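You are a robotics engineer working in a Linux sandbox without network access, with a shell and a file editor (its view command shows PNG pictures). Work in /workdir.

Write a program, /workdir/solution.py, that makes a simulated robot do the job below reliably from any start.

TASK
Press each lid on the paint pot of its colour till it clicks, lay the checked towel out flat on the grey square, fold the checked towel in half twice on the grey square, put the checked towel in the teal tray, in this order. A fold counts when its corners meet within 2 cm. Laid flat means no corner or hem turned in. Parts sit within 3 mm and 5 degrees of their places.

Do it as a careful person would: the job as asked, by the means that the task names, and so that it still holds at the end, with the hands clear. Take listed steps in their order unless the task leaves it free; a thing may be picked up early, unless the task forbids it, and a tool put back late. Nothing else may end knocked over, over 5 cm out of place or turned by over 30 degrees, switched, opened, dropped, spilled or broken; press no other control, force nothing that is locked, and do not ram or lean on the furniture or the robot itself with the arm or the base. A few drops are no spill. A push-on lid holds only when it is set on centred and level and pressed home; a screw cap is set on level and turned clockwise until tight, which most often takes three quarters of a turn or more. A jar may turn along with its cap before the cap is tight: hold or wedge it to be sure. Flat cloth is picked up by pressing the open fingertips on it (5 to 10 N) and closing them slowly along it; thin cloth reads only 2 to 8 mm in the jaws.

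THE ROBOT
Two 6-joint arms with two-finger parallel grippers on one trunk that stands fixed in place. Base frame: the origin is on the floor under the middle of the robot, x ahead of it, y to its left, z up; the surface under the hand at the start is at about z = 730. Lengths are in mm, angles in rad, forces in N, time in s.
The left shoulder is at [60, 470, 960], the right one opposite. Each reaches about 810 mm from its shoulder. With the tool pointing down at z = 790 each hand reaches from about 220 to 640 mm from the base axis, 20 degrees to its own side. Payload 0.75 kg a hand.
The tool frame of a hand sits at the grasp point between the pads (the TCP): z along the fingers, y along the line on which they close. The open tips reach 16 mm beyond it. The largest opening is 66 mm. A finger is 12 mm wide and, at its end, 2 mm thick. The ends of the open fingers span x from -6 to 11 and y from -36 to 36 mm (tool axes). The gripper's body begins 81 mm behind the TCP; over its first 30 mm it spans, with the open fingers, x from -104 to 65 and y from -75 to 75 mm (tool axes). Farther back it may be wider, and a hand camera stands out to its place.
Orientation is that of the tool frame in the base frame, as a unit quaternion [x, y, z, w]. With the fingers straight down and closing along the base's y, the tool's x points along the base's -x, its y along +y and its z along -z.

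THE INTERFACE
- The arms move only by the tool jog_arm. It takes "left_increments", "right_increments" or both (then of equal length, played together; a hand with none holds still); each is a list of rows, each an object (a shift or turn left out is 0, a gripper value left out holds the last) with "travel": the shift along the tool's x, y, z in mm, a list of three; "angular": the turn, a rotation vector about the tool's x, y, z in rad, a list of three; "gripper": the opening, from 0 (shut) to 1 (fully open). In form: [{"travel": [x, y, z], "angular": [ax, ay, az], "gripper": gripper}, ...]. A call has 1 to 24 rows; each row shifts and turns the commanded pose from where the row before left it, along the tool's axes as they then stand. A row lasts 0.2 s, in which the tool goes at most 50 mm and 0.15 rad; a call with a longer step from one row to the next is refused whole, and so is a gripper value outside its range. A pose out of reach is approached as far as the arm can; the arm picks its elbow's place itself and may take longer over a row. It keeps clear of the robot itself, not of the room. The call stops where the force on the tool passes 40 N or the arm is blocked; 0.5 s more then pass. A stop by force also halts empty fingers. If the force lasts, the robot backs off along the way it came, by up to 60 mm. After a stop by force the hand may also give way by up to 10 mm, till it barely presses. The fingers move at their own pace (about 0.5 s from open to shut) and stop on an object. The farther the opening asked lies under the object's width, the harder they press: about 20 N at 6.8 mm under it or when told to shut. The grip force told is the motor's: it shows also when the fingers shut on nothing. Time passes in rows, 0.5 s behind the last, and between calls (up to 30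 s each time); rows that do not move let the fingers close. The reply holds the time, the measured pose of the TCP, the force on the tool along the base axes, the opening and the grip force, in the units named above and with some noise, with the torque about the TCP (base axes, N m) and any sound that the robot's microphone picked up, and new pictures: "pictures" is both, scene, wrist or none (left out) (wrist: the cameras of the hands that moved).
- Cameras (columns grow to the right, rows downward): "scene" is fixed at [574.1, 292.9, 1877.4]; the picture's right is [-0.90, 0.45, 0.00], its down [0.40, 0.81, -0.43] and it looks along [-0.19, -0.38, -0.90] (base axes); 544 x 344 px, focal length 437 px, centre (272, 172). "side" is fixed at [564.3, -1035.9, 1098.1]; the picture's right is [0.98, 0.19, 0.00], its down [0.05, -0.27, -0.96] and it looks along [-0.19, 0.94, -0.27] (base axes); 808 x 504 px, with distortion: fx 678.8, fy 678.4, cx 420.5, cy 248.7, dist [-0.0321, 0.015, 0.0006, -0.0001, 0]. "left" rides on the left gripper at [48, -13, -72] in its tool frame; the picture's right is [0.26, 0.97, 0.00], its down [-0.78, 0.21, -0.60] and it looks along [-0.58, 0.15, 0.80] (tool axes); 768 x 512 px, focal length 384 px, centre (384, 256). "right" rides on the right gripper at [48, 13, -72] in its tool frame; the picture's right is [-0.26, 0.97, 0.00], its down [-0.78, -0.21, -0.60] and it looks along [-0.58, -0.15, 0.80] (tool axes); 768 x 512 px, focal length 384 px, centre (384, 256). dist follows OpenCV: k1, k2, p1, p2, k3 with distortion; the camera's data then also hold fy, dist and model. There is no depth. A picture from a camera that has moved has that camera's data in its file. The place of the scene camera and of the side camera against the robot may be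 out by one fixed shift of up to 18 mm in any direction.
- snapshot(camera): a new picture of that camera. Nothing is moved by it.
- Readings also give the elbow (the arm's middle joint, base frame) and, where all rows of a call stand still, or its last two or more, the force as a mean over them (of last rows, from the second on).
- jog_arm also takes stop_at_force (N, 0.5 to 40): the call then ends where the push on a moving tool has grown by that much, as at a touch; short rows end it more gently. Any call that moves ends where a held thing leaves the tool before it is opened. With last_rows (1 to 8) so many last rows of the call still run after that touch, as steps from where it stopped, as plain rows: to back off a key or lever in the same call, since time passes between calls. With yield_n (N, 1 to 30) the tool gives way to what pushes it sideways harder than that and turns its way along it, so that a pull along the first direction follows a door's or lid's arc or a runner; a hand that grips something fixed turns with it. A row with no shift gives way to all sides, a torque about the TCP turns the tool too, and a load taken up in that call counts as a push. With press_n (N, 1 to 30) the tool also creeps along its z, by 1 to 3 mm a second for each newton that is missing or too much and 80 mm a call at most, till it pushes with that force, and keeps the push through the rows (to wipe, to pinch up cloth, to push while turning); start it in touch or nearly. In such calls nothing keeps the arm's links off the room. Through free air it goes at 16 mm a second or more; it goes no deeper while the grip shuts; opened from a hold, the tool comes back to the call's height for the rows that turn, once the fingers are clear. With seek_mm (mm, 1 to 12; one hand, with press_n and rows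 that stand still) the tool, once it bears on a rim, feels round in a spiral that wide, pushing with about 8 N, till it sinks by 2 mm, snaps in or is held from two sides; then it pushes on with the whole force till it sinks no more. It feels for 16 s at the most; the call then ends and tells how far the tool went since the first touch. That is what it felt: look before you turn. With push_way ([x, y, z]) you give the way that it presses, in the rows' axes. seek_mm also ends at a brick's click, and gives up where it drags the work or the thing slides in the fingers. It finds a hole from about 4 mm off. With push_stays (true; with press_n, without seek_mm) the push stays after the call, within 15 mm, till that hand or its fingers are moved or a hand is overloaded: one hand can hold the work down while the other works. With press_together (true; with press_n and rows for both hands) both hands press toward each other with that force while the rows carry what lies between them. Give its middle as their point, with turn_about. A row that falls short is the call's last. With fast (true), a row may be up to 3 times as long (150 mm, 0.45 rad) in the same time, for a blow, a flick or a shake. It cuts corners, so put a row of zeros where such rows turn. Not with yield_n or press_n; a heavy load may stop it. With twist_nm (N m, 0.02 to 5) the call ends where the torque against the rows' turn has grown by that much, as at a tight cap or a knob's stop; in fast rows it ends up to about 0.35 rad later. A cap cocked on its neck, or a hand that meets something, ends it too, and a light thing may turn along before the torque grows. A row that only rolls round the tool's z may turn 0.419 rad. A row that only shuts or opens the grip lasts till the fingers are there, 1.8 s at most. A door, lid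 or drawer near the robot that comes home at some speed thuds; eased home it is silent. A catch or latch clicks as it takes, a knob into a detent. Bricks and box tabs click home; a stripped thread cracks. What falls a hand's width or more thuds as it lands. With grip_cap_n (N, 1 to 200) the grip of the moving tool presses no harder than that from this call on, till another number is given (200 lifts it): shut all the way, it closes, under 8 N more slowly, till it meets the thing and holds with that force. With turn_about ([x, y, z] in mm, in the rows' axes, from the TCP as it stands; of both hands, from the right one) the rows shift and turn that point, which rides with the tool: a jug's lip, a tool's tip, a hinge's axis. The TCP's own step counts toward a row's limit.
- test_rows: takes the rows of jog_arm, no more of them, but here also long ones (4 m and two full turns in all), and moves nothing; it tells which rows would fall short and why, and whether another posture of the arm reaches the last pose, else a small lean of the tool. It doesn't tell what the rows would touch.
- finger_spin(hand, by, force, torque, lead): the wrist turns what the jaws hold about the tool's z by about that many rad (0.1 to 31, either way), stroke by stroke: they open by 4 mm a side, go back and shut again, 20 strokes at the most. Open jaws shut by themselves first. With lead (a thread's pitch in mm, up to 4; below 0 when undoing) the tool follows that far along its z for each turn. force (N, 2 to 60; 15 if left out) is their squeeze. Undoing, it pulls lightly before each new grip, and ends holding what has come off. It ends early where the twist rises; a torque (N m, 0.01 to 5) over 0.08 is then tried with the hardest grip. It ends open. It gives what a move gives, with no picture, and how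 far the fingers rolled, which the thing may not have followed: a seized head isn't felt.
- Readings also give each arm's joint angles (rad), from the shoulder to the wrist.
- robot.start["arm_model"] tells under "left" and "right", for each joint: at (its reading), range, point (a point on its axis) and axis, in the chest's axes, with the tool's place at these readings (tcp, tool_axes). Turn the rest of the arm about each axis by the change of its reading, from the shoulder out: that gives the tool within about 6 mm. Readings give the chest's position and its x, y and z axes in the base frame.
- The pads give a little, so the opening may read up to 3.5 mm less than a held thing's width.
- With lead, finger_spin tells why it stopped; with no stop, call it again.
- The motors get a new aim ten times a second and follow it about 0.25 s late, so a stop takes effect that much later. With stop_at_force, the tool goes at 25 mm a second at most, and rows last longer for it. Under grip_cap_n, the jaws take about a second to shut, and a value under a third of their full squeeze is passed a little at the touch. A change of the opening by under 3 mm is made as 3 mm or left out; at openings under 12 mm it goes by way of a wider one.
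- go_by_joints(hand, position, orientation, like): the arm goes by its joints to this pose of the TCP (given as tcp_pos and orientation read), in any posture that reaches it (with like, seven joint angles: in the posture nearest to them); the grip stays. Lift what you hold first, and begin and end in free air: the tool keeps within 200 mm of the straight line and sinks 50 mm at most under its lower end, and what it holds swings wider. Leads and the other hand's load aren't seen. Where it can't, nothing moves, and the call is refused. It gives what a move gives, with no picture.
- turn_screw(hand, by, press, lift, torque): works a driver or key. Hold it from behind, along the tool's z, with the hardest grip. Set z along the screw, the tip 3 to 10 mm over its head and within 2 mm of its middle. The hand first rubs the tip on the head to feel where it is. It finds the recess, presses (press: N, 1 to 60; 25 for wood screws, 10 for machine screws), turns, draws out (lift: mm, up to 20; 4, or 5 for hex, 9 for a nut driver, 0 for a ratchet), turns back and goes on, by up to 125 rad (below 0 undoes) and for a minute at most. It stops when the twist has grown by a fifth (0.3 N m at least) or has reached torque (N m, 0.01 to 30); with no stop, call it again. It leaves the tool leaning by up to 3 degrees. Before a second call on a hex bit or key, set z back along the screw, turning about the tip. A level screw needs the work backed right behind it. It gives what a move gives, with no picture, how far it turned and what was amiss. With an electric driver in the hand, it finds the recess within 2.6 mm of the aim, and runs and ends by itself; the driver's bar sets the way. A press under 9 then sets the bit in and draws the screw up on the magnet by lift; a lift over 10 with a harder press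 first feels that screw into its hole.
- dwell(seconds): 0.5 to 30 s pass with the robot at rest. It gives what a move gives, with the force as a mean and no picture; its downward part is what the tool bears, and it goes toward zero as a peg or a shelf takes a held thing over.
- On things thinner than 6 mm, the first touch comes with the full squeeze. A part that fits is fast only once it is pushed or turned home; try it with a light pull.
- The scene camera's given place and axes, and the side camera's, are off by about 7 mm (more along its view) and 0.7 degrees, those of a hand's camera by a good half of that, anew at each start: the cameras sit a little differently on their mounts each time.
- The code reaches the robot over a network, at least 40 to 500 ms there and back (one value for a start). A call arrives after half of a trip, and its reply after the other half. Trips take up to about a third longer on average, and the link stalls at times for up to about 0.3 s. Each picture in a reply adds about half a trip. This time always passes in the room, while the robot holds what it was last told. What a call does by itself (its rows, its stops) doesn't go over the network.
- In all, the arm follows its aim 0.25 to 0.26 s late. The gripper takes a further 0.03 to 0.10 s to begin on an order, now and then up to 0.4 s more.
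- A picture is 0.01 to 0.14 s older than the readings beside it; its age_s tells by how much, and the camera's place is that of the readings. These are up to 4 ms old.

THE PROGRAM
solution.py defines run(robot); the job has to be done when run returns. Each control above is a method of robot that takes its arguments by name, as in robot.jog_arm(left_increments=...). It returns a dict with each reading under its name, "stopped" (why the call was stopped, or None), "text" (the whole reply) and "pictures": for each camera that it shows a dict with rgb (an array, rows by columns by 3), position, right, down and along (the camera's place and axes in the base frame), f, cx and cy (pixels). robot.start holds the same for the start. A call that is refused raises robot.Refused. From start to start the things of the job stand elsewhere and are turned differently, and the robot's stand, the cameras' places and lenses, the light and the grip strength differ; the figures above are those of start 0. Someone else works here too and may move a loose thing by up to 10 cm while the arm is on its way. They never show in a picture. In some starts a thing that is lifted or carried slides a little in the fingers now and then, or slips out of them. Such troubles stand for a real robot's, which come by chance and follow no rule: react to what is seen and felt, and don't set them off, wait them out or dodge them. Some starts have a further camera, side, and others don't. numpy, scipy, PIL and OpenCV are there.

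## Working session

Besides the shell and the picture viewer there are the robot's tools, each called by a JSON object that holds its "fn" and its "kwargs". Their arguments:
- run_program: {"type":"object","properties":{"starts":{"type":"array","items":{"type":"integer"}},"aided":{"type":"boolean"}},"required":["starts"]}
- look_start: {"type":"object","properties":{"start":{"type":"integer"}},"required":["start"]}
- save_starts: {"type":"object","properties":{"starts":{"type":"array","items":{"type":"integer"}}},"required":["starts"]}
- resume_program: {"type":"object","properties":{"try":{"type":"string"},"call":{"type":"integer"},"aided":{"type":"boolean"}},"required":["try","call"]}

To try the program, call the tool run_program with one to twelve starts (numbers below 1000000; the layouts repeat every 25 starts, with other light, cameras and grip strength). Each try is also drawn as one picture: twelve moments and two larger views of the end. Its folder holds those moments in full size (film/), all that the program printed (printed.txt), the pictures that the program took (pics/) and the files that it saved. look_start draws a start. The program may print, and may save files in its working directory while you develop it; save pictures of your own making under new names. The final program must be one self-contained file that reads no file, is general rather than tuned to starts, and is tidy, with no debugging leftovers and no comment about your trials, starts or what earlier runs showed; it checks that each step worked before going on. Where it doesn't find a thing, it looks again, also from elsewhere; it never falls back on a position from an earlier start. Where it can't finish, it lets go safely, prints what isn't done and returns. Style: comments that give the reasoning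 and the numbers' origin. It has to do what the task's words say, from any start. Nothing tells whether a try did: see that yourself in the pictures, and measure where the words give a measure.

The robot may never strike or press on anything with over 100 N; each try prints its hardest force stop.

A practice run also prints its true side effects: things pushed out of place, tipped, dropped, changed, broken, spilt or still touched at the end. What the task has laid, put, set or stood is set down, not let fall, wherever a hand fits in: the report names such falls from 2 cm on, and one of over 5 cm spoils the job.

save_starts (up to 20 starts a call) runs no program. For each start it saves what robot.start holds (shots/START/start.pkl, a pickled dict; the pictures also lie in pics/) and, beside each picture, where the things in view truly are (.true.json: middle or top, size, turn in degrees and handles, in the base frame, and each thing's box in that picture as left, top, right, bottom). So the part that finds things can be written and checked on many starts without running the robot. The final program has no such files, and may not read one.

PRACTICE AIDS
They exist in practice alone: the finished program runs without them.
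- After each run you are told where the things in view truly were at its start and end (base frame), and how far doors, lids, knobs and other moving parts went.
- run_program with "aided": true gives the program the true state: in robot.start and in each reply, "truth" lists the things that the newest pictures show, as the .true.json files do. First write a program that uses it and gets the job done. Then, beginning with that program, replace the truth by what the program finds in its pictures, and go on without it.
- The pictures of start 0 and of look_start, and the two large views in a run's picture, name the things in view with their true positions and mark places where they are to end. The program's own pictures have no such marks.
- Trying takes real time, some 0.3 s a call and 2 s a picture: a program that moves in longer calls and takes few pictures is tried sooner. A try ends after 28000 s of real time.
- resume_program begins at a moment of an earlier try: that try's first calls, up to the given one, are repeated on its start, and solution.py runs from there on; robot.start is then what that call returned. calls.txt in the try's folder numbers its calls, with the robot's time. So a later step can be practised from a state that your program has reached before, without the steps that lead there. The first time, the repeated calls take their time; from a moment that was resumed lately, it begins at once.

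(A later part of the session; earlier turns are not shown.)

```bash
cd /workdir; ls; ls runs | tail -20; cat runs/014_start24/log.txt | cut -c1-220 | head -300
```

```text
dev
geo.py
lib.py
mk.py
mont.py
pics
runs
shots
solution.py
src
start0
tmp
truth.py
007_start4
008_start0
008_start23
008_start3
008_start7
009_start3
009_start9
010_start14
010_start3
010_start9
011_start3
011_start9
012_start9
013_start9
014_start18
014_start21
014_start22
014_start24
014_start4
014_start8
#1 run/calibrate l t=3/5 [358.  156.5 979.5] roll -0.2 lean 0 F [ 4 -4  1] w 65.9 0.0 
#2 run/calibrate/look l t=4/8 [357.9 156.8 979.5] roll -0.2 lean 0 F [ 4 -4  1] w 65.9 0.1 
cal left [229.4 -40. ] [-0.6 -0.2 -0.2  2.1  0.3  1.9  0.  -0.  -0. ] [-0.   0.1 -2.1  2.4  0.3  0.3] pred [18.6 -2.   0. ] [ 0.  0. -0.]
#3 run/calibrate l t=8/12 [446.7 102.9 798.3] roll -1.1 lean 14 F [-2  2  1] w 65.9 0.0 
#4 run/calibrate/look l t=9/16 [447.9 102.2 798.2] roll -1.2 lean 15 F [-2  2  0] w 65.9 0.0 
cal left [229.4 -40. ] [-0.6 -0.1 -0.1  2.2  0.3  1.8 -0.2 -0.1 -0.1] [ 2.7  1.7 -3.6  0.9 -2.5  0.4] pred [ 3.4 -0.9  0.7] [-0.2 -0.  -0.1]
#5 run/calibrate l t=14/23 [527.7 256.9 807.1] roll -0.0 lean 1 F [-5  2  1] w 65.9 0.0 
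#6 run/calibrate/look l t=15/26 [527.9 257.3 807.3] roll -0.1 lean 0 F [-6  3  1] w 65.9 0.1 
cal left [229.4 -40. ] [-0.3  0.1 -0.1  2.2  0.2  2.2 -0.3 -0.2 -0.1] [ 1.3  1.2 -4.5  2.7  0.8  0.5] pred [1.1 0.1 0.8] [ 0.1 -0.1 -0. ]
#7 run/calibrate l t=21/33 [342.2 210.4 802.4] roll -0.1 lean 0 F [ 4 -2 -1] w 65.9 0.1 
#8 run/calibrate/look l t=22/37 [342.  210.5 802.5] roll -0.1 lean 0 F [ 3 -3 -2] w 65.9 0.0 
cal left [229.4 -40. ] [-0.6 -0.  -0.1  2.2  0.3  1.8 -0.2 -0.1 -0.1] [ 2.1  1.6 -3.8  0.8 -1.8  0.4] pred [1.3 1.2 0.1] [ 0.1 -0.1  0. ]
#9 run/calibrate l t=24/40 [378.4 357.4 987.8] roll -1.0 lean 20 F [-3  2 -1] w 65.9 0.0 
#10 run/calibrate/look l t=25/42 [378.7 358.5 989.1] roll -1.0 lean 20 F [-4  1 -2] w 65.9 0.0 
cal left [229.4 -40. ] [-0.6 -0.  -0.1  2.2  0.3  1.8 -0.2 -0.1 -0.1] [ 2.1  1.6 -3.6  0.8 -1.9  0.5] pred [ 0.2  0.  -0.2] [-0.1 -0.  -0. ]
#11 run/calibrate r t=29/47 [ 321.3 -101.6  953.3] roll 0.1 lean 1 F [-2 -4 -2] w 65.9 0.0 
#12 run/calibrate/look r t=30/50 [ 321.2 -100.5  953.4] roll 0.1 lean 1 F [-3 -5 -2] w 65.9 0.1 
#13 run/calibrate r t=34/56 [347.1   9.1 837. ] roll -0.1 lean 0 F [-4 -8 -2] w 65.9 0.0 
#14 run/calibrate/look r t=35/59 [347.2   9.6 837.3] roll -0.1 lean 0 F [-5 -7  0] w 65.9 0.1 
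#15 run/calibrate r t=40/66 [458.6 -18.3 874.7] roll -10.3 lean 10 F [-6 -5 -1] w 65.9 0.1 
#16 run/calibrate/look r t=41/70 [458.8 -18.2 874.3] roll -10.3 lean 10 F [-6 -6 -1] w 65.9 0.0 
cal right [229.4 -40. ] [-0.4 -0.   0.1 -1.7  3.  -0.1 -0.1  0.   0. ] [ 0.3 -0.5 -0.8  6.7  2.4  0.1] pred [0. 0. 0.] [ 0.  0. -0.]
#17 run/calibrate r t=45/75 [ 337.9 -211.2 1009.2] roll -11.1 lean 21 F [2 2 0] w 65.9 0.0 
#18 run/calibrate/look r t=46/78 [ 336.2 -212.9 1008.9] roll -10.9 lean 21 F [4 3 0] w 65.9 0.0 
cal right [229.4 -40. ] [-0.4  0.1  0.1 -2.2  2.4 -0.  -0.4 -0.5  0. ] [ 2.9 -3.5 -1.6  1.5  1.6  0.1] pred [1.5 4.  0.3] [-0.5  0.5 -0.2]
#19 run/calibrate r t=48/81 [ 429.3 -198.7  917.9] roll 0.6 lean 1 F [-5 -2 -2] w 65.9 0.1 
#20 run/calibrate/look r t=49/83 [ 430.4 -198.2  917.5] roll 0.6 lean 1 F [-5 -3 -1] w 65.9 0.0 
cal right [229.4 -40. ] [ 0.2  0.4  0.1 -2.4  2.3  0.6 -0.3 -0.6  0. ] [ 4.3 -1.8 -4.7  6.4  0.2 -0.4] pred [-1.8 -0.4 -1.7] [0.1 0.1 0.1]
#21 run/calibrate r t=51/86 [ 319.1 -101.   961.8] roll -0.2 lean 0 F [-1  0 -3] w 65.9 0.0 
#22 run/calibrate/look r t=52/89 [ 318.6 -100.6  962.7] roll -0.2 lean 0 F [-1 -1 -3] w 65.9 0.1 
cal right [229.4 -40. ] [ 0.2  0.3 -0.1 -2.3  2.6  0.6 -0.3 -0.5  0. ] [ 4.5 -2.3 -2.7  5.6 -0.2 -0.4] pred [0.5 1.  1.1] [ 0.  -0.2 -0.1]
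#23 run/calibrate r t=56/93 [351.8   8.8 834.6] roll -0.6 lean 1 F [-5 -8  0] w 65.9 0.1 
#24 run/calibrate/look r t=57/97 [351.7   9.1 834.6] roll -0.6 lean 1 F [-2 -4  0] w 65.9 0.0 
cal right [229.4 -40. ] [ 0.1  0.3 -0.2 -2.3  2.6  0.5 -0.3 -0.5  0. ] [ 4.1 -3.  -2.4  4.1 -0.1 -0.3] pred [-0.2  1.4  0.9] [0.1 0.1 0.1]
STATE 24 {'corner': [229.39, -40.03], 'left': [-0.01039, -0.00042, -0.00239, 0.03893, 0.00578, 0.03211, -0.00431, -0.00248, -0.00093, 2.11268, 1.61091, -3.59452, 0.79135, -1.85236, 0.51823], 'right': [0.0016, 0.00591, -0
#25 fetch/survey/travel r t=61/102 [ 458.3 -273.3 1028.7] roll -0.0 lean 1 F [-1 -1 -3] w 65.9 0.1 
#26 survey/look/look r t=62/105 [ 458.3 -273.3 1029.5] roll 0.0 lean 1 F [-1  1 -2] w 65.9 0.0 
survey {'blue': array([ 400.9, -387.1,  741. ]), 'purple': array([ 296.1, -297.1,  741. ]), 'orange': array([ 261.4, -392.8,  741. ])} {'blue': array([ 420.2, -457.2,  771. ]), 'yellow': array([ 471.6, -472.2,  771. ]), 
#27 run/fetch/travel r t=67/109 [ 402.1 -385.3  786. ] roll 0.1 lean 0 F [2 0 2] w 49.9 0.1 
#28 fetch/look/look r t=68/111 [ 401.9 -385.5  784.7] roll 0.1 lean 0 F [1 0 2] w 49.9 0.0 
lid blue [ 400.9 -387.1  741. ] [ 399.6 -384.8  741. ]
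#29 run/fetch r t=72/117 [ 400.8 -384.5  754.3] roll -0.0 lean 0 F [2 1 1] w 49.9 0.0 
#30 run/fetch r t=73/119 [ 399.6 -384.8  742. ] roll -0.1 lean 0 F [ 2 -1  2] w 49.9 0.1 
#31 run/fetch r t=74/121 [ 399.3 -384.5  733.7] roll 0.1 lean 0 F [2 1 3] w 49.9 0.0 
#32 run/fetch/grip r t=76/124 [ 398.9 -384.6  732.7] roll 0.2 lean 0 F [-1  0  7] w 33.0 30.7 
#33 set_on/above_pot/travel r t=78/129 [ 430.4 -468.2  811.6] roll 0.2 lean 0 F [0 1 1] w 33.0 31.2 
#34 above_pot/look/look r t=80/133 [ 430.3 -468.3  811.1] roll 0.3 lean 0 F [0 1 2] w 33.0 31.0 
pot [ 416.9 -471.   771. ] [ 414.9 -473.4  771. ] held [-0.6 -0.  -8.3] [-0.  -0.  -8.3] 0.5416666666666666
#35 run/set_on r t=82/138 [ 416.4 -474.2  793.2] roll 0.3 lean 0 F [2 0 2] w 33.0 30.8 
#36 run/set_on r t=84/140 [ 415.7 -473.8  784.8] roll 0.3 lean 1 F [2 0 2] w 33.0 30.6 
#37 run/set_on r t=85/143 [ 415.  -473.7  777.2] roll 0.4 lean 0 F [2 0 2] w 33.0 30.7 
#38 run/set_on r t=86/145 [ 413.8 -473.   775.3] roll 0.2 lean 0 F [ 1 -1  2] w 33.0 30.7 
#39 run/set_on r t=88/150 [ 415.8 -472.6  766.3] roll 0.2 lean 1 F [-2  1  7] w 33.0 30.8 STOP  the force on the tool changed by as much as
touch [ 0.9  0.8 -0.9]
#40 run/set_on/press r t=90/154 [ 416.  -472.5  766.3] roll 0.2 lean 1 F [-3  1  9] w 33.0 30.7 
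#41 run/set_on/press r t=92/159 [ 418.3 -472.5  765.1] roll 0.2 lean 1 F [-6 -1 14] w 33.0 31.1  heard: snap
#42 run/set_on r t=94/161 [ 418.4 -472.6  765. ] roll 0.1 lean 0 F [-8  0 15] w 33.0 31.0 
#43 run/set_on/grip r t=95/163 [ 414.8 -471.8  757.8] roll 0.3 lean 1 F [-5  0  1] w 45.9 0.0 
#44 run/set_on r t=96/165 [ 413.  -473.   817.8] roll 0.2 lean 0 F [ 0  1 -3] w 45.9 0.1 
#45 set_on/look/look r t=98/167 [ 412.9 -472.9  818.5] roll 0.2 lean 0 F [-1  0 -3] w 45.9 0.1 
on pot [2.6 0.  4.5] 0.7083333333333334 1
#46 fetch/survey/travel r t=102/174 [ 463.  -271.  1022.4] roll -0.3 lean 1 F [-5 -2 -2] w 45.9 0.1 
#47 survey/look/look r t=103/177 [ 463.3 -269.4 1022.7] roll -0.3 lean 1 F [-5 -2 -2] w 45.9 0.0 
#48 fetch/survey/travel r t=106/182 [ 456.3 -410.8 1033.7] roll 0.1 lean 0 F [6 0 2] w 45.9 0.0 
#49 survey/look/look r t=107/184 [ 455.9 -411.5 1033.8] roll 0.1 lean 0 F [4 1 1] w 45.9 0.0 
survey {'purple': array([ 296.1, -296.9,  741. ]), 'orange': array([ 259.3, -392.9,  741. ]), 'yellow': array([ 671.5, -413.9,  741. ])} {'yellow': array([ 472.6, -472.4,  771. ]), 'purple': array([ 526. , -469.7,  771. 
#50 run/fetch/travel r t=116/195 [ 513.8 -413.8  900.2] roll -16.0 lean 32 F [ 6  2 -2] w 49.9 0.1 
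#51 run/fetch/travel r t=119/199 [ 648.3 -403.5  772.2] roll 0.3 lean 27 F [-6 -1  0] w 49.9 0.0 
#52 fetch/look/look r t=120/202 [ 649.6 -403.5  771.5] roll 0.2 lean 27 F [-4 -1  1] w 49.9 0.0 
lid yellow [ 671.5 -413.9  741. ] [ 675.9 -412.4  741. ]
#53 run/fetch r t=125/209 [ 666.7 -408.6  752.7] roll 0.0 lean 28 F [-7 -1  2] w 49.9 0.2 
#54 run/fetch r t=126/211 [ 673.5 -411.9  743.6] roll -0.1 lean 28 F [-6 -1  1] w 49.9 0.1 
#55 run/fetch r t=127/212 [ 674.4 -412.7  735.1] roll 0.4 lean 28 F [-6 -1  3] w 49.9 0.0 
#56 run/fetch/grip r t=129/215 [ 676.  -412.5  735.5] roll 0.0 lean 28 F [-5  0  2] w 33.0 31.2 
#57 set_on/above_pot/travel r t=135/224 [ 494.3 -466.1  820.9] roll -0.3 lean 28 F [-7 -1  1] w 33.0 31.2 
#58 set_on/above_pot/travel r t=137/226 [ 487.8 -472.3  816.5] roll 0.5 lean 28 F [2 0 1] w 33.0 31.0 
#59 above_pot/look/look r t=138/229 [ 487.4 -472.2  815.2] roll 0.4 lean 28 F [ 0 -1  1] w 33.0 30.8 
#60 above_pot/survey/travel r t=143/242 [ 457.9 -267.3 1031.3] roll 0.6 lean 1 F [ 0  0 -3] w 33.0 31.3 
#61 survey/look/look r t=144/246 [ 457.9 -267.1 1031.6] roll 0.7 lean 1 F [-1 -2 -3] w 33.0 30.7 
#62 above_pot/survey/travel r t=147/251 [ 460.3 -407.8 1027.6] roll -0.1 lean 0 F [6 1 2] w 33.0 31.7 
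#63 survey/look/look r t=148/254 [ 460.3 -408.7 1027.4] roll -0.0 lean 0 F [4 1 1] w 33.0 30.8 
survey {'purple': array([ 296.2, -297.2,  741. ]), 'orange': array([ 259.4, -392.9,  741. ]), 'yellow': None} {'purple': array([ 526. , -469.6,  771. ]), 'orange': array([ 579.3, -467. ,  771. ]), 'blue': array([ 414.9, 
#64 set_on/above_pot/travel r t=153/263 [ 482.6 -472.6  808.8] roll 0.4 lean 29 F [-5  0  1] w 33.0 31.4 
#65 above_pot/look/look r t=154/267 [ 482.8 -472.7  808.6] roll 0.4 lean 29 F [-4  2  2] w 33.0 31.3 
#66 above_pot/survey/travel r t=159/276 [ 457.4 -271.9 1028. ] roll 0.3 lean 1 F [-1 -1 -3] w 33.0 31.1 
#67 survey/look/look r t=160/279 [ 457.7 -271.3 1029.9] roll 0.5 lean 1 F [ 0 -1 -3] w 33.0 31.7 
#68 above_pot/survey/travel r t=163/288 [ 460.3 -406.5 1033.8] roll 0.3 lean 0 F [6 1 2] w 33.0 30.9 
#69 survey/look/look r t=164/292 [ 460.1 -406.9 1033.8] roll 0.3 lean 0 F [5 2 2] w 33.0 31.3 
survey {'purple': array([ 296.4, -296.6,  741. ]), 'orange': array([ 259.6, -392.9,  741. ]), 'yellow': None} {'purple': array([ 526.4, -469.9,  771. ]), 'orange': array([ 579.6, -467. ,  771. ]), 'blue': array([ 414.9, 
#70 set_on/above_pot/travel r t=169/303 [ 484.6 -473.5  805.3] roll 0.2 lean 29 F [-5  0  1] w 33.0 31.0 
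#71 above_pot/look/look r t=170/306 [ 484.8 -473.7  805.2] roll 0.2 lean 29 F [-4  0  0] w 33.0 31.4 
#72 above_pot/survey/travel r t=175/315 [ 459.5 -268.5 1032.5] roll 0.6 lean 1 F [-1 -1 -4] w 32.6 30.0 
#73 survey/look/look r t=176/319 [ 459.6 -268.4 1032.9] roll 0.6 lean 1 F [-1  0 -2] w 32.6 29.8 
#74 above_pot/survey/travel r t=179/325 [ 458.7 -413.4 1029.6] roll -0.1 lean 1 F [5 1 2] w 23.0 0.0 
#75 survey/look/look r t=180/327 [ 458.4 -413.5 1029.9] roll 0.1 lean 0 F [ 2  0 -1] w 0.0 24.2 STOP  the held thing left the tool; the commanded heard: thud
survey {'purple': array([ 296.4, -296.8,  741. ]), 'orange': array([ 259.6, -392.7,  741. ]), 'yellow': array([ 441.5, -410.2,  741. ])} {'purple': array([ 526.8, -469.3,  771. ]), 'orange': array([ 579.4, -466.8,  771. 
#76 set_on/above_pot/travel r t=184/332 [ 482.5 -472.4  805.9] roll 0.1 lean 29 F [-5  0  2] w 0.0 24.3 
#77 above_pot/look/look r t=185/335 [ 482.8 -472.4  805.8] roll 0.1 lean 29 F [-4  0  1] w 0.0 24.2 
#78 run/put_back/grip r t=188/338 [ 483.8 -472.6  805.4] roll 0.1 lean 29 F [-2  0  1] w 49.9 0.0 
#79 fetch/survey/travel r t=192/342 [ 460.5 -269.2 1030.8] roll 0.5 lean 1 F [-1 -1 -4] w 49.9 0.0 
#80 survey/look/look r t=193/344 [ 460.6 -269.  1031.7] roll 0.6 lean 1 F [-1  0 -3] w 49.9 0.1 
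survey {'purple': array([ 296.2, -297.1,  741. ]), 'orange': array([ 261.6, -392.7,  741. ]), 'yellow': array([ 444. , -410.6,  741. ])} {'purple': array([ 528.6, -469.4,  771. ]), 'orange': array([ 579.4, -466.8,  771. 
#81 run/fetch/travel r t=198/350 [ 444.1 -408.9  786.6] roll 0.3 lean 0 F [2 1 2] w 49.9 0.1 
#82 fetch/look/look r t=199/352 [ 444.  -409.   785.6] roll 0.3 lean 0 F [1 0 2] w 49.9 0.2 
lid yellow [ 444.  -410.6  741. ] [ 442.3 -408.1  741. ]
#83 run/fetch/travel r t=203/360 [ 440.  -406.6  780.8] roll 0.2 lean 0 F [1 0 1] w 49.9 0.0 
#84 fetch/look/look r t=204/363 [ 440.  -406.5  779.5] roll 0.2 lean 0 F [2 1 2] w 49.9 0.0 
lid yellow [ 442.3 -408.1  741. ] [ 442.8 -408.2  741. ]
#85 run/fetch r t=207/370 [ 442.4 -408.5  754.1] roll -0.3 lean 0 F [-4 -1  1] w 49.9 0.1 
#86 run/fetch r t=208/372 [ 444.6 -407.3  743.6] roll 0.2 lean 0 F [-2  0  2] w 49.9 0.1 
#87 run/fetch r t=210/375 [ 442.  -409.   732.9] roll 0.2 lean 0 F [2 0 0] w 49.9 0.1 
#88 run/fetch/grip r t=211/377 [ 441.6 -409.1  732.5] roll 0.1 lean 0 F [1 0 4] w 33.3 31.7 
#89 set_on/above_pot/travel r t=214/384 [ 485.3 -468.9  809.3] roll 0.5 lean 1 F [0 0 1] w 33.3 30.9 
#90 above_pot/look/look r t=216/387 [ 485.3 -469.   809. ] roll 0.5 lean 1 F [0 0 1] w 33.3 30.5 
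pot [ 473.1 -469.   771. ] [ 471.7 -471.4  771. ] held [-1.4 -0.  -8.6] [-0.6  0.  -8.6] 0.6666666666666666
#91 run/set_on r t=218/393 [ 473.4 -471.2  794.2] roll 0.3 lean 1 F [3 0 0] w 33.3 31.6 
#92 run/set_on r t=220/395 [ 472.7 -471.2  783.8] roll 0.1 lean 0 F [1 0 1] w 33.3 30.8 
#93 run/set_on r t=221/398 [ 470.6 -471.3  777.8] roll -0.1 lean 0 F [2 0 2] w 33.3 31.0 
#94 run/set_on r t=222/401 [ 470.4 -471.   773.5] roll -0.0 lean 0 F [-5  0  1] w 33.3 30.7 
#95 run/set_on r t=224/405 [ 471.8 -471.   773.4] roll 0.2 lean 0 F [-3 -1  2] w 33.3 31.0 STOP  the force on the tool changed by as much as
touch [0.8 0.4 6.4]
#96 set_on/above_pot/travel r t=225/408 [ 480.  -473.6  807. ] roll 0.0 lean 2 F [-4  0  1] w 33.3 31.4 
#97 above_pot/look/look r t=226/413 [ 480.3 -473.5  806.7] roll 0.0 lean 2 F [-3  0  1] w 33.3 30.6 
pot [ 471.7 -471.4  771. ] [ 472.1 -471.6  771. ] held [-0.6  0.  -8.6] [-0.8  0.  -8.6] 0.5555555555555556
#98 run/set_on r t=229/419 [ 475.7 -470.   796. ] roll 0.5 lean 0 F [ 4 -1 -1] w 33.3 30.8 
#99 run/set_on r t=230/423 [ 472.9 -471.1  782.4] roll -0.3 lean 0 F [1 0 1] w 33.3 32.0 
#100 run/set_on r t=232/426 [ 472.2 -471.8  777.5] roll 0.1 lean 0 F [1 0 2] w 33.3 31.0 
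#101 run/set_on r t=233/430 [ 471.6 -471.2  773.2] roll 0.2 lean 0 F [0 0 1] w 33.3 30.8 
#102 run/set_on r t=235/433 [ 471.7 -471.2  772.9] roll 0.2 lean 0 F [-2  0  6] w 33.1 30.7 STOP  the force on the tool changed by as much as
touch [0.4 0.5 6. ]
#103 set_on/above_pot/travel r t=236/437 [ 480.8 -470.6  806.6] roll 0.0 lean 1 F [-3  0  2] w 33.1 30.9 
#104 above_pot/look/look r t=237/439 [ 481.1 -470.6  806.5] roll 0.0 lean 1 F [-2  0  0] w 33.1 31.4 
pot [ 472.1 -471.6  771. ] [ 472.5 -471.2  771. ] held [-0.8  0.  -8.6] [-1.   0.  -8.6] 0.5555555555555556
#105 run/set_on r t=240/444 [ 474.7 -471.5  792.3] roll 0.3 lean 0 F [ 5 -1 -1] w 33.1 30.9 
#106 run/set_on r t=241/446 [ 473.7 -470.6  786.7] roll 0.1 lean 0 F [1 0 2] w 33.1 31.2 
#107 run/set_on r t=242/449 [ 471.4 -471.7  777. ] roll 0.1 lean 0 F [2 0 2] w 33.1 30.8 
#108 run/set_on r t=244/451 [ 469.8 -471.2  774.2] roll 0.1 lean 1 F [0 0 2] w 33.1 31.2 
#109 run/set_on r t=245/455 [ 471.3 -470.8  773.3] roll 0.2 lean 0 F [-1  1  5] w 33.1 30.4 STOP  the force on the tool changed by as much as
touch [-0.1  0.4  6.3]
#110 run/put_back/travel r t=248/461 [ 441.9 -408.9  778.9] roll -0.0 lean 1 F [2 0 2] w 33.1 31.0 
#111 run/put_back r t=251/465 [ 441.7 -408.8  732. ] roll 0.4 lean 0 F [-2 -2 10] w 33.1 30.5 
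#112 run/put_back/grip r t=252/466 [ 440.5 -408.9  728.4] roll 0.5 lean 1 F [0 0 7] w 50.1 0.1 
#113 fetch/survey/travel r t=258/470 [ 456.9 -269.5 1028.9] roll -0.2 lean 1 F [-5 -3 -3] w 50.1 0.0 
< truncated 34 characters >[ 457.2 -269.4 1028.9] roll -0.3 lean 1 F [-5 -2 -3] w 50.1 0.1 
survey {'purple': array([ 296.2, -297. ,  741. ]), 'orange': array([ 261.6, -392.7,  741. ]), 'yellow': array([ 444.5, -410.2,  741. ])} {'purple': array([ 528.7, -469.3,  771. ]), 'orange': array([ 577.3, -465.9,  771. 
#115 run/fetch/travel r t=264/476 [ 446.6 -407.   781.9] roll 0.7 lean 1 F [0 1 2] w 50.1 0.1 
#116 fetch/look/look r t=265/478 [ 446.5 -407.2  780.9] roll 0.7 lean 1 F [1 2 2] w 50.1 0.1 
lid yellow [ 444.5 -410.2  741. ] [ 442.8 -407.9  741. ]
#117 run/fetch/travel r t=269/482 [ 443.1 -408.7  787.6] roll 0.0 lean 0 F [2 0 2] w 50.1 0.1 
#118 fetch/look/look r t=270/484 [ 442.8 -408.8  786.4] roll 0.0 lean 0 F [1 0 2] w 50.1 0.0 
lid yellow [ 442.8 -407.9  741. ] [ 442.6 -407.2  741. ]
#119 run/fetch/travel r t=276/489 [ 441.8 -404.1  780.5] roll 0.3 lean 0 F [2 0 1] w 50.1 0.1 
#120 fetch/look/look r t=277/491 [ 441.5 -403.8  778.9] roll 0.3 lean 0 F [1 1 2] w 50.1 0.2 
lid yellow [ 442.6 -407.2  741. ] [ 443.5 -408.   741. ]
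#121 run/fetch r t=281/495 [ 443.3 -409.8  753.5] roll 0.2 lean 0 F [ 0 -1  1] w 50.1 0.0 
#122 run/fetch r t=282/496 [ 444.1 -408.6  741.6] roll -0.2 lean 0 F [1 1 1] w 50.1 0.1 
#123 run/fetch r t=283/497 [ 441.5 -408.1  733.3] roll 0.5 lean 1 F [-4  0  1] w 50.1 0.1 
#124 run/fetch/grip r t=284/498 [ 443.9 -407.1  732.9] roll 0.2 lean 0 F [-3 -1  1] w 32.6 30.4 
#125 set_on/above_pot/travel r t=288/502 [ 483.1 -468.9  809.3] roll 0.6 lean 1 F [-1  0  2] w 32.6 30.9 
#126 above_pot/look/look r t=289/504 [ 483.5 -469.   809.2] roll 0.7 lean 1 F [-2 -1  1] w 32.6 30.8 
pot [ 472.9 -469.2  771. ] [ 472.  -471.1  771. ] held [ 0.9 -0.  -8.1] [ 3.8 -0.  -8.2] 0.3194444444444444
#127 run/set_on r t=292/508 [ 479.7 -471.4  796.6] roll 0.0 lean 1 F [1 0 2] w 32.6 31.2 
#128 run/set_on r t=293/510 [ 477.5 -471.6  784.6] roll -0.0 lean 1 F [2 1 2] w 32.6 31.1 
#129 run/set_on r t=294/512 [ 475.7 -471.1  778.1] roll 0.2 lean 0 F [2 0 1] w 32.6 30.7 
#130 run/set_on r t=296/514 [ 475.9 -471.2  777.4] roll 0.1 lean 0 F [ 0 -1 12] w 32.6 31.1 
#131 run/set_on r t=297/517 [ 478.4 -471.   777.4] roll 0.1 lean 1 F [-1  0  6] w 32.6 30.5 STOP  the force on the tool changed by as much as
touch [ 2.5  0.1 10.1]
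#132 set_on/above_pot/travel r t=299/519 [ 481.6 -470.9  808.1] roll 0.4 lean 1 F [-2 -1  1] w 32.6 30.8 
#133 above_pot/look/look r t=300/521 [ 481.4 -471.2  807.4] roll 0.3 lean 1 F [-2  0  0] w 32.6 31.2 
pot [ 472.  -471.1  771. ] [ 473.3 -471.5  771. ] held [ 3.8 -0.  -8.2] [ 3.6 -0.  -8.2] 0.3055555555555556
#134 run/set_on r t=303/525 [ 478.5 -471.3  794.8] roll -0.1 lean 0 F [1 0 2] w 32.6 30.8 
#135 run/set_on r t=304/528 [ 478.3 -470.4  784.9] roll 0.4 lean 1 F [2 0 1] w 32.6 30.8 
#136 run/set_on r t=305/529 [ 477.4 -472.4  778.1] roll -0.3 lean 0 F [1 1 2] w 32.6 31.6 
#137 run/set_on r t=306/531 [ 477.  -472.4  777.4] roll 0.1 lean 0 F [-1 -2  6] w 32.6 31.3 
#138 run/set_on r t=308/534 [ 478.5 -472.1  777.5] roll 0.6 lean 1 F [-2  0  6] w 32.6 31.1 STOP  the force on the tool changed by as much as
touch [ 1.6 -0.5 10.2]
#139 set_on/above_pot/travel r t=310/537 [ 481.9 -473.4  805.6] roll 0.1 lean 1 F [-4  0  0] w 32.6 30.9 
#140 above_pot/look/look r t=311/539 [ 482.3 -473.4  805.6] roll 0.1 lean 1 F [-4  0  0] w 32.6 30.3 
pot [ 473.3 -471.5  771. ] [ 471.9 -471.3  771. ] held [ 3.6 -0.  -8.2] [ 3.6 -0.  -8.2] 0.3194444444444444
#141 run/set_on r t=313/543 [ 479.6 -470.9  795.9] roll 0.2 lean 1 F [2 0 0] w 32.6 31.2 
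#142 run/set_on r t=315/545 [ 478.4 -470.1  785.4] roll 0.2 lean 1 F [2 0 2] w 32.6 31.1 
#143 run/set_on r t=316/547 [ 475.8 -470.6  777.5] roll 0.1 lean 1 F [0 0 5] w 32.6 30.9 
#144 run/set_on r t=317/548 [ 475.8 -470.6  777.4] roll 0.1 lean 1 F [-2  0  6] w 32.6 30.9 
#145 run/set_on r t=319/551 [ 477.2 -470.9  777.7] roll 0.1 lean 1 F [-2  1  6] w 32.6 31.3 STOP  the force on the tool changed by as much as
touch [ 1.6  0.4 10.3]
#146 run/put_back/travel r t=322/555 [ 443.9 -408.9  776.5] roll 0.4 lean 0 F [1 1 2] w 32.6 30.6 
#147 run/put_back r t=325/559 [ 442.9 -406.1  736.6] roll -0.0 lean 0 F [-2 -2 10] w 32.6 31.3 
#148 run/put_back/grip r t=326/560 [ 441.8 -405.6  732.2] roll 0.3 lean 0 F [1 0 1] w 49.6 0.1 
#149 fetch/survey/travel r t=332/564 [ 457.7 -270.2 1027.6] roll 0.0 lean 1 F [-6 -3 -3] w 49.6 0.0 
#150 survey/look/look r t=333/566 [ 457.8 -269.9 1028.5] roll 0.1 lean 1 F [-6 -2 -3] w 49.6 0.1 
survey {'purple': array([ 296.1, -296.7,  741. ]), 'orange': array([ 261.5, -392.5,  741. ]), 'yellow': array([ 444.6, -407.6,  741. ])} {'purple': array([ 528.9, -469.2,  771. ]), 'orange': array([ 577.2, -465.8,  771. 
#151 run/fetch/travel r t=338/571 [ 444.8 -403.3  782.6] roll 0.5 lean 1 F [2 0 1] w 49.6 0.1 
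#152 fetch/look/look r t=339/572 [ 444.8 -403.5  780.5] roll 0.5 lean 1 F [1 0 2] w 49.6 0.0 
lid yellow [ 444.6 -407.6  741. ] [ 443.1 -405.5  741. ]
#153 run/fetch/travel r t=343/576 [ 442.4 -406.6  785.5] roll -0.2 lean 0 F [2 1 2] w 49.6 0.1 
#154 fetch/look/look r t=344/578 [ 442.  -406.9  783.5] roll -0.2 lean 0 F [1 0 1] w 49.6 0.1 
lid yellow [ 443.1 -405.5  741. ] [ 443.6 -405.7  741. ]
#155 run/fetch/travel r t=348/582 [ 443.4 -403.6  780.9] roll 0.0 lean 0 F [0 0 1] w 49.6 0.0 
#156 fetch/look/look r t=349/584 [ 443.2 -403.7  779.3] roll 0.0 lean 0 F [ 2 -1  2] w 49.6 0.1 
lid yellow [ 443.6 -405.7  741. ] [ 443.3 -405.6  741. ]
#157 run/fetch r t=352/588 [ 441.4 -408.3  754.8] roll 0.2 lean 1 F [-1  0  1] w 49.6 0.0 
#158 run/fetch r t=353/589 [ 445.3 -404.6  742.8] roll -0.2 lean 0 F [-1  0  1] w 49.6 0.0 
#159 run/fetch r t=354/590 [ 444.7 -404.4  733.7] roll 0.2 lean 0 F [1 0 1] w 49.6 0.0 
#160 run/fetch/grip r t=356/592 [ 445.2 -404.8  733.3] roll 0.1 lean 0 F [1 1 8] w 32.6 31.5 
#161 set_on/above_pot/travel r t=358/596 [ 482.2 -470.2  809.6] roll 0.4 lean 1 F [-2  0  1] w 32.6 30.6 
#162 above_pot/look/look r t=360/599 [ 482.5 -470.3  809.5] roll 0.4 lean 1 F [-3 -1  1] w 32.6 30.4 
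pot [ 473.  -469.5  771. ] [ 473.8 -471.6  771. ] held [ 1.9  0.  -7.7] [ 2.5  0.  -7.7] 0.5138888888888888
#163 run/set_on r t=362/603 [ 480.9 -471.4  796.8] roll 0.0 lean 1 F [1 0 2] w 32.6 31.6 
#164 run/set_on r t=364/606 [ 478.7 -470.9  785.6] roll 0.1 lean 1 F [ 1 -1  2] w 32.6 31.3 
#165 run/set_on r t=365/608 [ 477.6 -470.8  777.1] roll -0.0 lean 1 F [2 0 3] w 32.6 31.6 
#166 run/set_on r t=366/610 [ 476.  -470.7  775.9] roll 0.5 lean 1 F [2 0 1] w 32.6 31.0 
#167 run/set_on r t=368/613 [ 476.3 -471.2  774.2] roll 0.0 lean 1 F [-2  0  6] w 32.6 31.6 STOP  the force on the tool changed by as much as
touch [-0.1  0.4  6.4]
#168 set_on/above_pot/travel r t=369/615 [ 484.5 -471.3  809.6] roll 0.1 lean 0 F [-2  0  1] w 32.6 31.1 
#169 above_pot/look/look r t=370/618 [ 484.7 -471.3  809.4] roll 0.2 lean 0 F [-2  0  2] w 32.6 31.3 
pot [ 473.8 -471.6  771. ] [ 473.1 -471.6  771. ] held [ 2.5  0.  -7.7] [ 2.3  0.  -7.7] 0.4722222222222222
#170 run/set_on r t=373/622 [ 478.2 -472.1  795.3] roll 0.2 lean 1 F [2 0 1] w 32.6 31.1 
#171 run/set_on r t=374/624 [ 475.7 -471.7  783.5] roll -0.0 lean 1 F [2 0 1] w 32.6 31.0 
#172 run/set_on r t=375/625 [ 474.6 -470.8  778.7] roll 0.5 lean 1 F [1 0 2] w 32.6 30.8 
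#173 run/set_on r t=376/627 [ 474.4 -471.5  774.4] roll -0.3 lean 0 F [-2  0  2] w 32.6 30.9 
#174 run/set_on r t=378/630 [ 476.9 -471.2  774.2] roll -0.1 lean 1 F [-1  0  6] w 32.6 31.2 STOP  the force on the tool changed by as much as
touch [1.4 0.5 6.4]
#175 set_on/above_pot/travel r t=380/633 [ 482.6 -469.9  806.2] roll 0.0 lean 1 F [-2  0  1] w 32.6 31.2 
#176 above_pot/look/look r t=381/635 [ 482.8 -470.1  806.2] roll 0.0 lean 1 F [-2  0  1] w 32.6 31.0 
pot [ 473.1 -471.6  771. ] [ 473.2 -471.3  771. ] held [ 2.3  0.  -7.7] [ 2.5  0.  -7.7] 0.4444444444444444
#177 run/set_on r t=383/639 [ 477.9 -471.7  795.1] roll 0.0 lean 0 F [2 0 1] w 32.6 31.4 
#178 run/set_on r t=384/642 [ 477.9 -472.   787.3] roll 0.1 lean 1 F [2 1 2] w 32.6 31.5 
#179 run/set_on r t=386/644 [ 476.  -471.   777.9] roll 0.0 lean 0 F [0 0 2] w 32.6 30.8 
#180 run/set_on r t=387/645 [ 476.4 -471.1  774.8] roll 0.4 lean 1 F [0 0 2] w 32.6 31.0 
#181 run/set_on r t=389/648 [ 476.4 -471.2  774.2] roll 0.2 lean 1 F [-2  0  7] w 32.6 31.2 STOP  the force on the tool changed by as much as
touch [0.6 0.1 6.4]
#182 run/put_back/travel r t=391/651 [ 446.2 -407.3  779.9] roll 0.2 lean 0 F [0 0 2] w 32.6 31.1 
#183 run/put_back r t=394/655 [ 442.7 -403.8  733.7] roll -0.1 lean 1 F [-2 -1  7] w 32.6 31.3 STOP  the force on the tool changed by as much as
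#184 run/put_back/grip r t=396/657 [ 442.9 -404.2  733.8] roll -0.3 lean 1 F [0 0 0] w 49.6 0.0 
#185 fetch/survey/travel r t=400/660 [ 457.9 -270.6 1024.3] roll -0.8 lean 1 F [-5 -2 -2] w 49.6 0.1 
#186 survey/look/look r t=402/662 [ 458.1 -270.3 1024.8] roll -0.8 lean 1 F [-6 -2 -2] w 49.6 0.2 
survey {'purple': array([ 296.4, -296.6,  741. ]), 'orange': array([ 261.8, -392.3,  741. ]), 'yellow': array([ 442.9, -406.9,  741. ])} {'purple': array([ 529. , -468.8,  771. ]), 'orange': array([ 577.5, -465.6,  771. 
#187 run/fetch/travel r t=406/668 [ 445.4 -405.5  785.5] roll 0.5 lean 1 F [2 1 1] w 49.6 0.0 
#188 fetch/look/look r t=408/670 [ 445.4 -405.3  784.5] roll 0.5 lean 1 F [0 0 1] w 49.6 0.1 
lid yellow [ 442.9 -406.9  741. ] [ 441.4 -405.4  741. ]
#189 run/fetch/travel r t=412/675 [ 442.9 -404.5  784.6] roll -0.2 lean 0 F [2 0 0] w 49.6 0.1 
#190 fetch/look/look r t=413/676 [ 442.7 -404.5  783.4] roll -0.1 lean 0 F [1 0 2] w 49.6 0.1 
lid yellow [ 441.4 -405.4  741. ] [ 441.9 -405.2  741. ]
#191 run/fetch/travel r t=417/680 [ 441.3 -407.8  782.7] roll 0.3 lean 0 F [1 1 1] w 49.6 0.1 
#192 fetch/look/look r t=418/682 [ 440.6 -407.9  780.8] roll 0.3 lean 0 F [ 0 -1  2] w 49.6 0.0 
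lid yellow [ 441.9 -405.2  741. ] [ 441.4 -405.3  741. ]
#193 run/fetch r t=421/686 [ 441.9 -403.6  753.6] roll 0.0 lean 0 F [1 0 2] w 49.6 0.0 
#194 run/fetch r t=422/688 [ 441.1 -405.   741.2] roll -0.1 lean 0 F [1 0 2] w 49.6 0.0 
#195 run/fetch r t=423/689 [ 439.7 -405.5  732.2] roll 0.2 lean 0 F [-3 -1  3] w 49.6 0.1 
#196 run/fetch/grip r t=425/690 [ 442.  -405.5  731.9] roll 0.2 lean 0 F [-1  0  1] w 32.6 31.2 
#197 set_on/above_pot/travel r t=427/695 [ 482.9 -465.7  810.3] roll 0.4 lean 1 F [-2 -1  1] w 32.6 31.0 
#198 above_pot/look/look r t=428/697 [ 482.9 -465.7  810. ] roll 0.4 lean 1 F [-3  0  1] w 32.6 30.7 
pot [ 473.1 -469.1  771. ] [ 472.3 -471.1  771. ] held [ 0.5  0.  -9.1] [-0.8 -0.  -9.1] 0.5972222222222222
#199 run/set_on r t=431/701 [ 474.2 -472.1  793.5] roll -0.1 lean 0 F [2 0 2] w 32.6 30.8 
#200 run/set_on r t=432/703 [ 473.  -471.4  783.9] roll 0.3 lean 0 F [2 0 2] w 32.6 30.5 
#201 run/set_on r t=434/704 [ 472.3 -471.2  776.9] roll 0.4 lean 0 F [2 0 2] w 32.6 31.1 
#202 run/set_on r t=435/706 [ 471.2 -471.1  773.9] roll 0.3 lean 0 F [2 1 2] w 32.6 30.3 
#203 run/set_on r t=436/708 [ 471.3 -470.8  772.3] roll 0.2 lean 1 F [-2 -1  6] w 32.6 31.1 STOP  the force on the tool changed by as much as
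touch [-0.2  0.3  5.9]
#204 set_on/above_pot/travel r t=438/710 [ 480.5 -471.1  806. ] roll 0.4 lean 1 F [-3  0  1] w 32.6 31.6 
#205 above_pot/look/look r t=439/712 [ 480.8 -471.1  805.9] roll 0.4 lean 1 F [-3  0  1] w 32.6 31.4 
pot [ 472.3 -471.1  771. ] [ 472.4 -471.4  771. ] held [-0.8 -0.  -9.1] [-0.5 -0.  -9.1] 0.5277777777777778
#206 run/set_on r t=442/715 [ 475.1 -470.9  792.8] roll 0.0 lean 0 F [4 0 0] w 32.6 31.1 
#207 run/set_on r t=443/717 [ 473.3 -471.8  785.7] roll 0.1 lean 1 F [2 0 2] w 32.6 31.3 
#208 run/set_on r t=444/718 [ 471.3 -471.3  775.6] roll 0.2 lean 0 F [-3  0  1] w 32.6 30.4 
#209 run/set_on r t=446/720 [ 470.2 -471.1  772.6] roll 0.1 lean 1 F [-3  0  1] w 32.6 30.8 
#210 run/set_on r t=447/722 [ 472.9 -471.2  772.5] roll 0.1 lean 0 F [1 0 5] w 32.6 31.1 STOP  the force on the tool changed by as much as
touch [1.1 0.2 6.1]
#211 set_on/above_pot/travel r t=449/724 [ 477.8 -471.1  807.1] roll 0.4 lean 1 F [-3  0  2] w 32.6 31.1 
#212 above_pot/look/look r t=450/726 [ 478.3 -471.1  806.5] roll 0.4 lean 1 F [-2  0  1] w 32.6 31.3 
pot [ 472.4 -471.4  771. ] [ 472.8 -471.3  771. ] held [-0.5 -0.  -9.1] [-0.4 -0.  -9.1] 0.5
#213 run/set_on r t=452/730 [ 476.6 -471.4  793.5] roll 0.2 lean 1 F [1 0 2] w 32.6 31.1 
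#214 run/set_on r t=454/732 [ 473.1 -471.   783.6] roll 0.1 lean 0 F [2 0 2] w 32.6 31.1 
#215 run/set_on r t=455/734 [ 473.2 -471.1  777.1] roll 0.1 lean 0 F [1 0 1] w 32.6 31.5 
#216 run/set_on r t=456/735 [ 471.4 -470.1  773.3] roll 0.6 lean 1 F [-1 -1  1] w 32.6 30.9 
#217 run/set_on r t=458/737 [ 473.4 -471.   772.5] roll 0.1 lean 0 F [-1  0  6] w 32.6 30.9 STOP  the force on the tool changed by as much as
touch [0.9 0.4 6.1]
#218 run/put_back/travel r t=460/741 [ 438.2 -407.1  777.9] roll 0.3 lean 0 F [1 1 2] w 32.6 30.9 
#219 run/put_back r t=463/745 [ 442.9 -405.9  731.4] roll 0.1 lean 0 F [-5 -2  6] w 32.6 30.7 
#220 run/put_back/grip r t=464/746 [ 444.9 -404.7  730.7] roll 0.1 lean 0 F [-2  0  1] w 49.6 0.1 
#221 fetch/survey/travel r t=469/749 [ 460.  -269.4 1025.4] roll -0.4 lean 1 F [-5 -3 -3] w 49.6 0.1 
#222 survey/look/look r t=470/751 [ 460.1 -269.1 1025.9] roll -0.4 lean 1 F [-5 -3 -2] w 49.6 0.0 
survey {'purple': array([ 296.3, -296.7,  741. ]), 'orange': array([ 261.6, -392.5,  741. ]), 'yellow': array([ 445.9, -408. ,  741. ])} {'purple': array([ 529.1, -469.1,  771. ]), 'orange': array([ 577.3, -465.8,  771. 
#223 run/fetch/travel r t=475/756 [ 446.7 -406.2  786.7] roll 0.5 lean 1 F [1 1 1] w 49.6 0.0 
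#224 fetch/look/look r t=476/758 [ 446.7 -406.2  785.7] roll 0.5 lean 1 F [1 0 2] w 49.6 0.0 
lid yellow [ 445.9 -408.   741. ] [ 444.4 -405.9  741. ]
#225 run/fetch/travel r t=480/762 [ 443.2 -405.4  781.8] roll -0.1 lean 0 F [1 0 2] w 49.6 0.1 
#226 fetch/look/look r t=481/764 [ 441.9 -405.7  779.9] roll 0.0 lean 0 F [0 0 1] w 49.6 0.1 
lid yellow [ 444.4 -405.9  741. ] [ 444.9 -406.1  741. ]
#227 run/fetch r t=484/768 [ 444.9 -406.1  752.3] roll 0.3 lean 0 F [-4 -1  1] w 49.6 0.0 
#228 run/fetch r t=486/770 [ 447. -406.  743.] roll -0.2 lean 0 F [1 1 1] w 49.6 0.0 
#229 run/fetch r t=487/772 [ 444.  -405.3  732.5] roll -0.1 lean 0 F [1 0 1] w 49.6 0.1 
#230 run/fetch/grip r t=489/775 [ 443.4 -405.   732. ] roll 0.1 lean 0 F [-1 -1  4] w 33.6 31.1 
#231 set_on/above_pot/travel r t=492/782 [ 485.5 -469.6  811.2] roll 0.5 lean 1 F [0 1 1] w 33.6 30.6 
#232 above_pot/look/look r t=493/785 [ 485.1 -470.3  809.7] roll 0.4 lean 1 F [-1  1  1] w 33.6 30.9 
pot [ 473.4 -469.2  771. ] [ 472.5 -471.5  771. ] held [-0.4 -0.  -9. ] [ 0.  0. -9.] 0.6805555555555556
#233 run/set_on r t=496/790 [ 476.4 -471.2  794.7] roll 0.2 lean 0 F [2 0 3] w 33.6 31.1 
#234 run/set_on r t=497/793 [ 472.  -471.1  782.4] roll 0.1 lean 0 F [2 0 2] w 33.6 30.3 
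#235 run/set_on r t=498/795 [ 472.2 -471.7  778.2] roll -0.0 lean 0 F [1 0 1] w 33.6 31.3 
#236 run/set_on r t=500/798 [ 470.3 -471.   773.1] roll 0.1 lean 1 F [-4  0  1] w 33.6 31.1 
```

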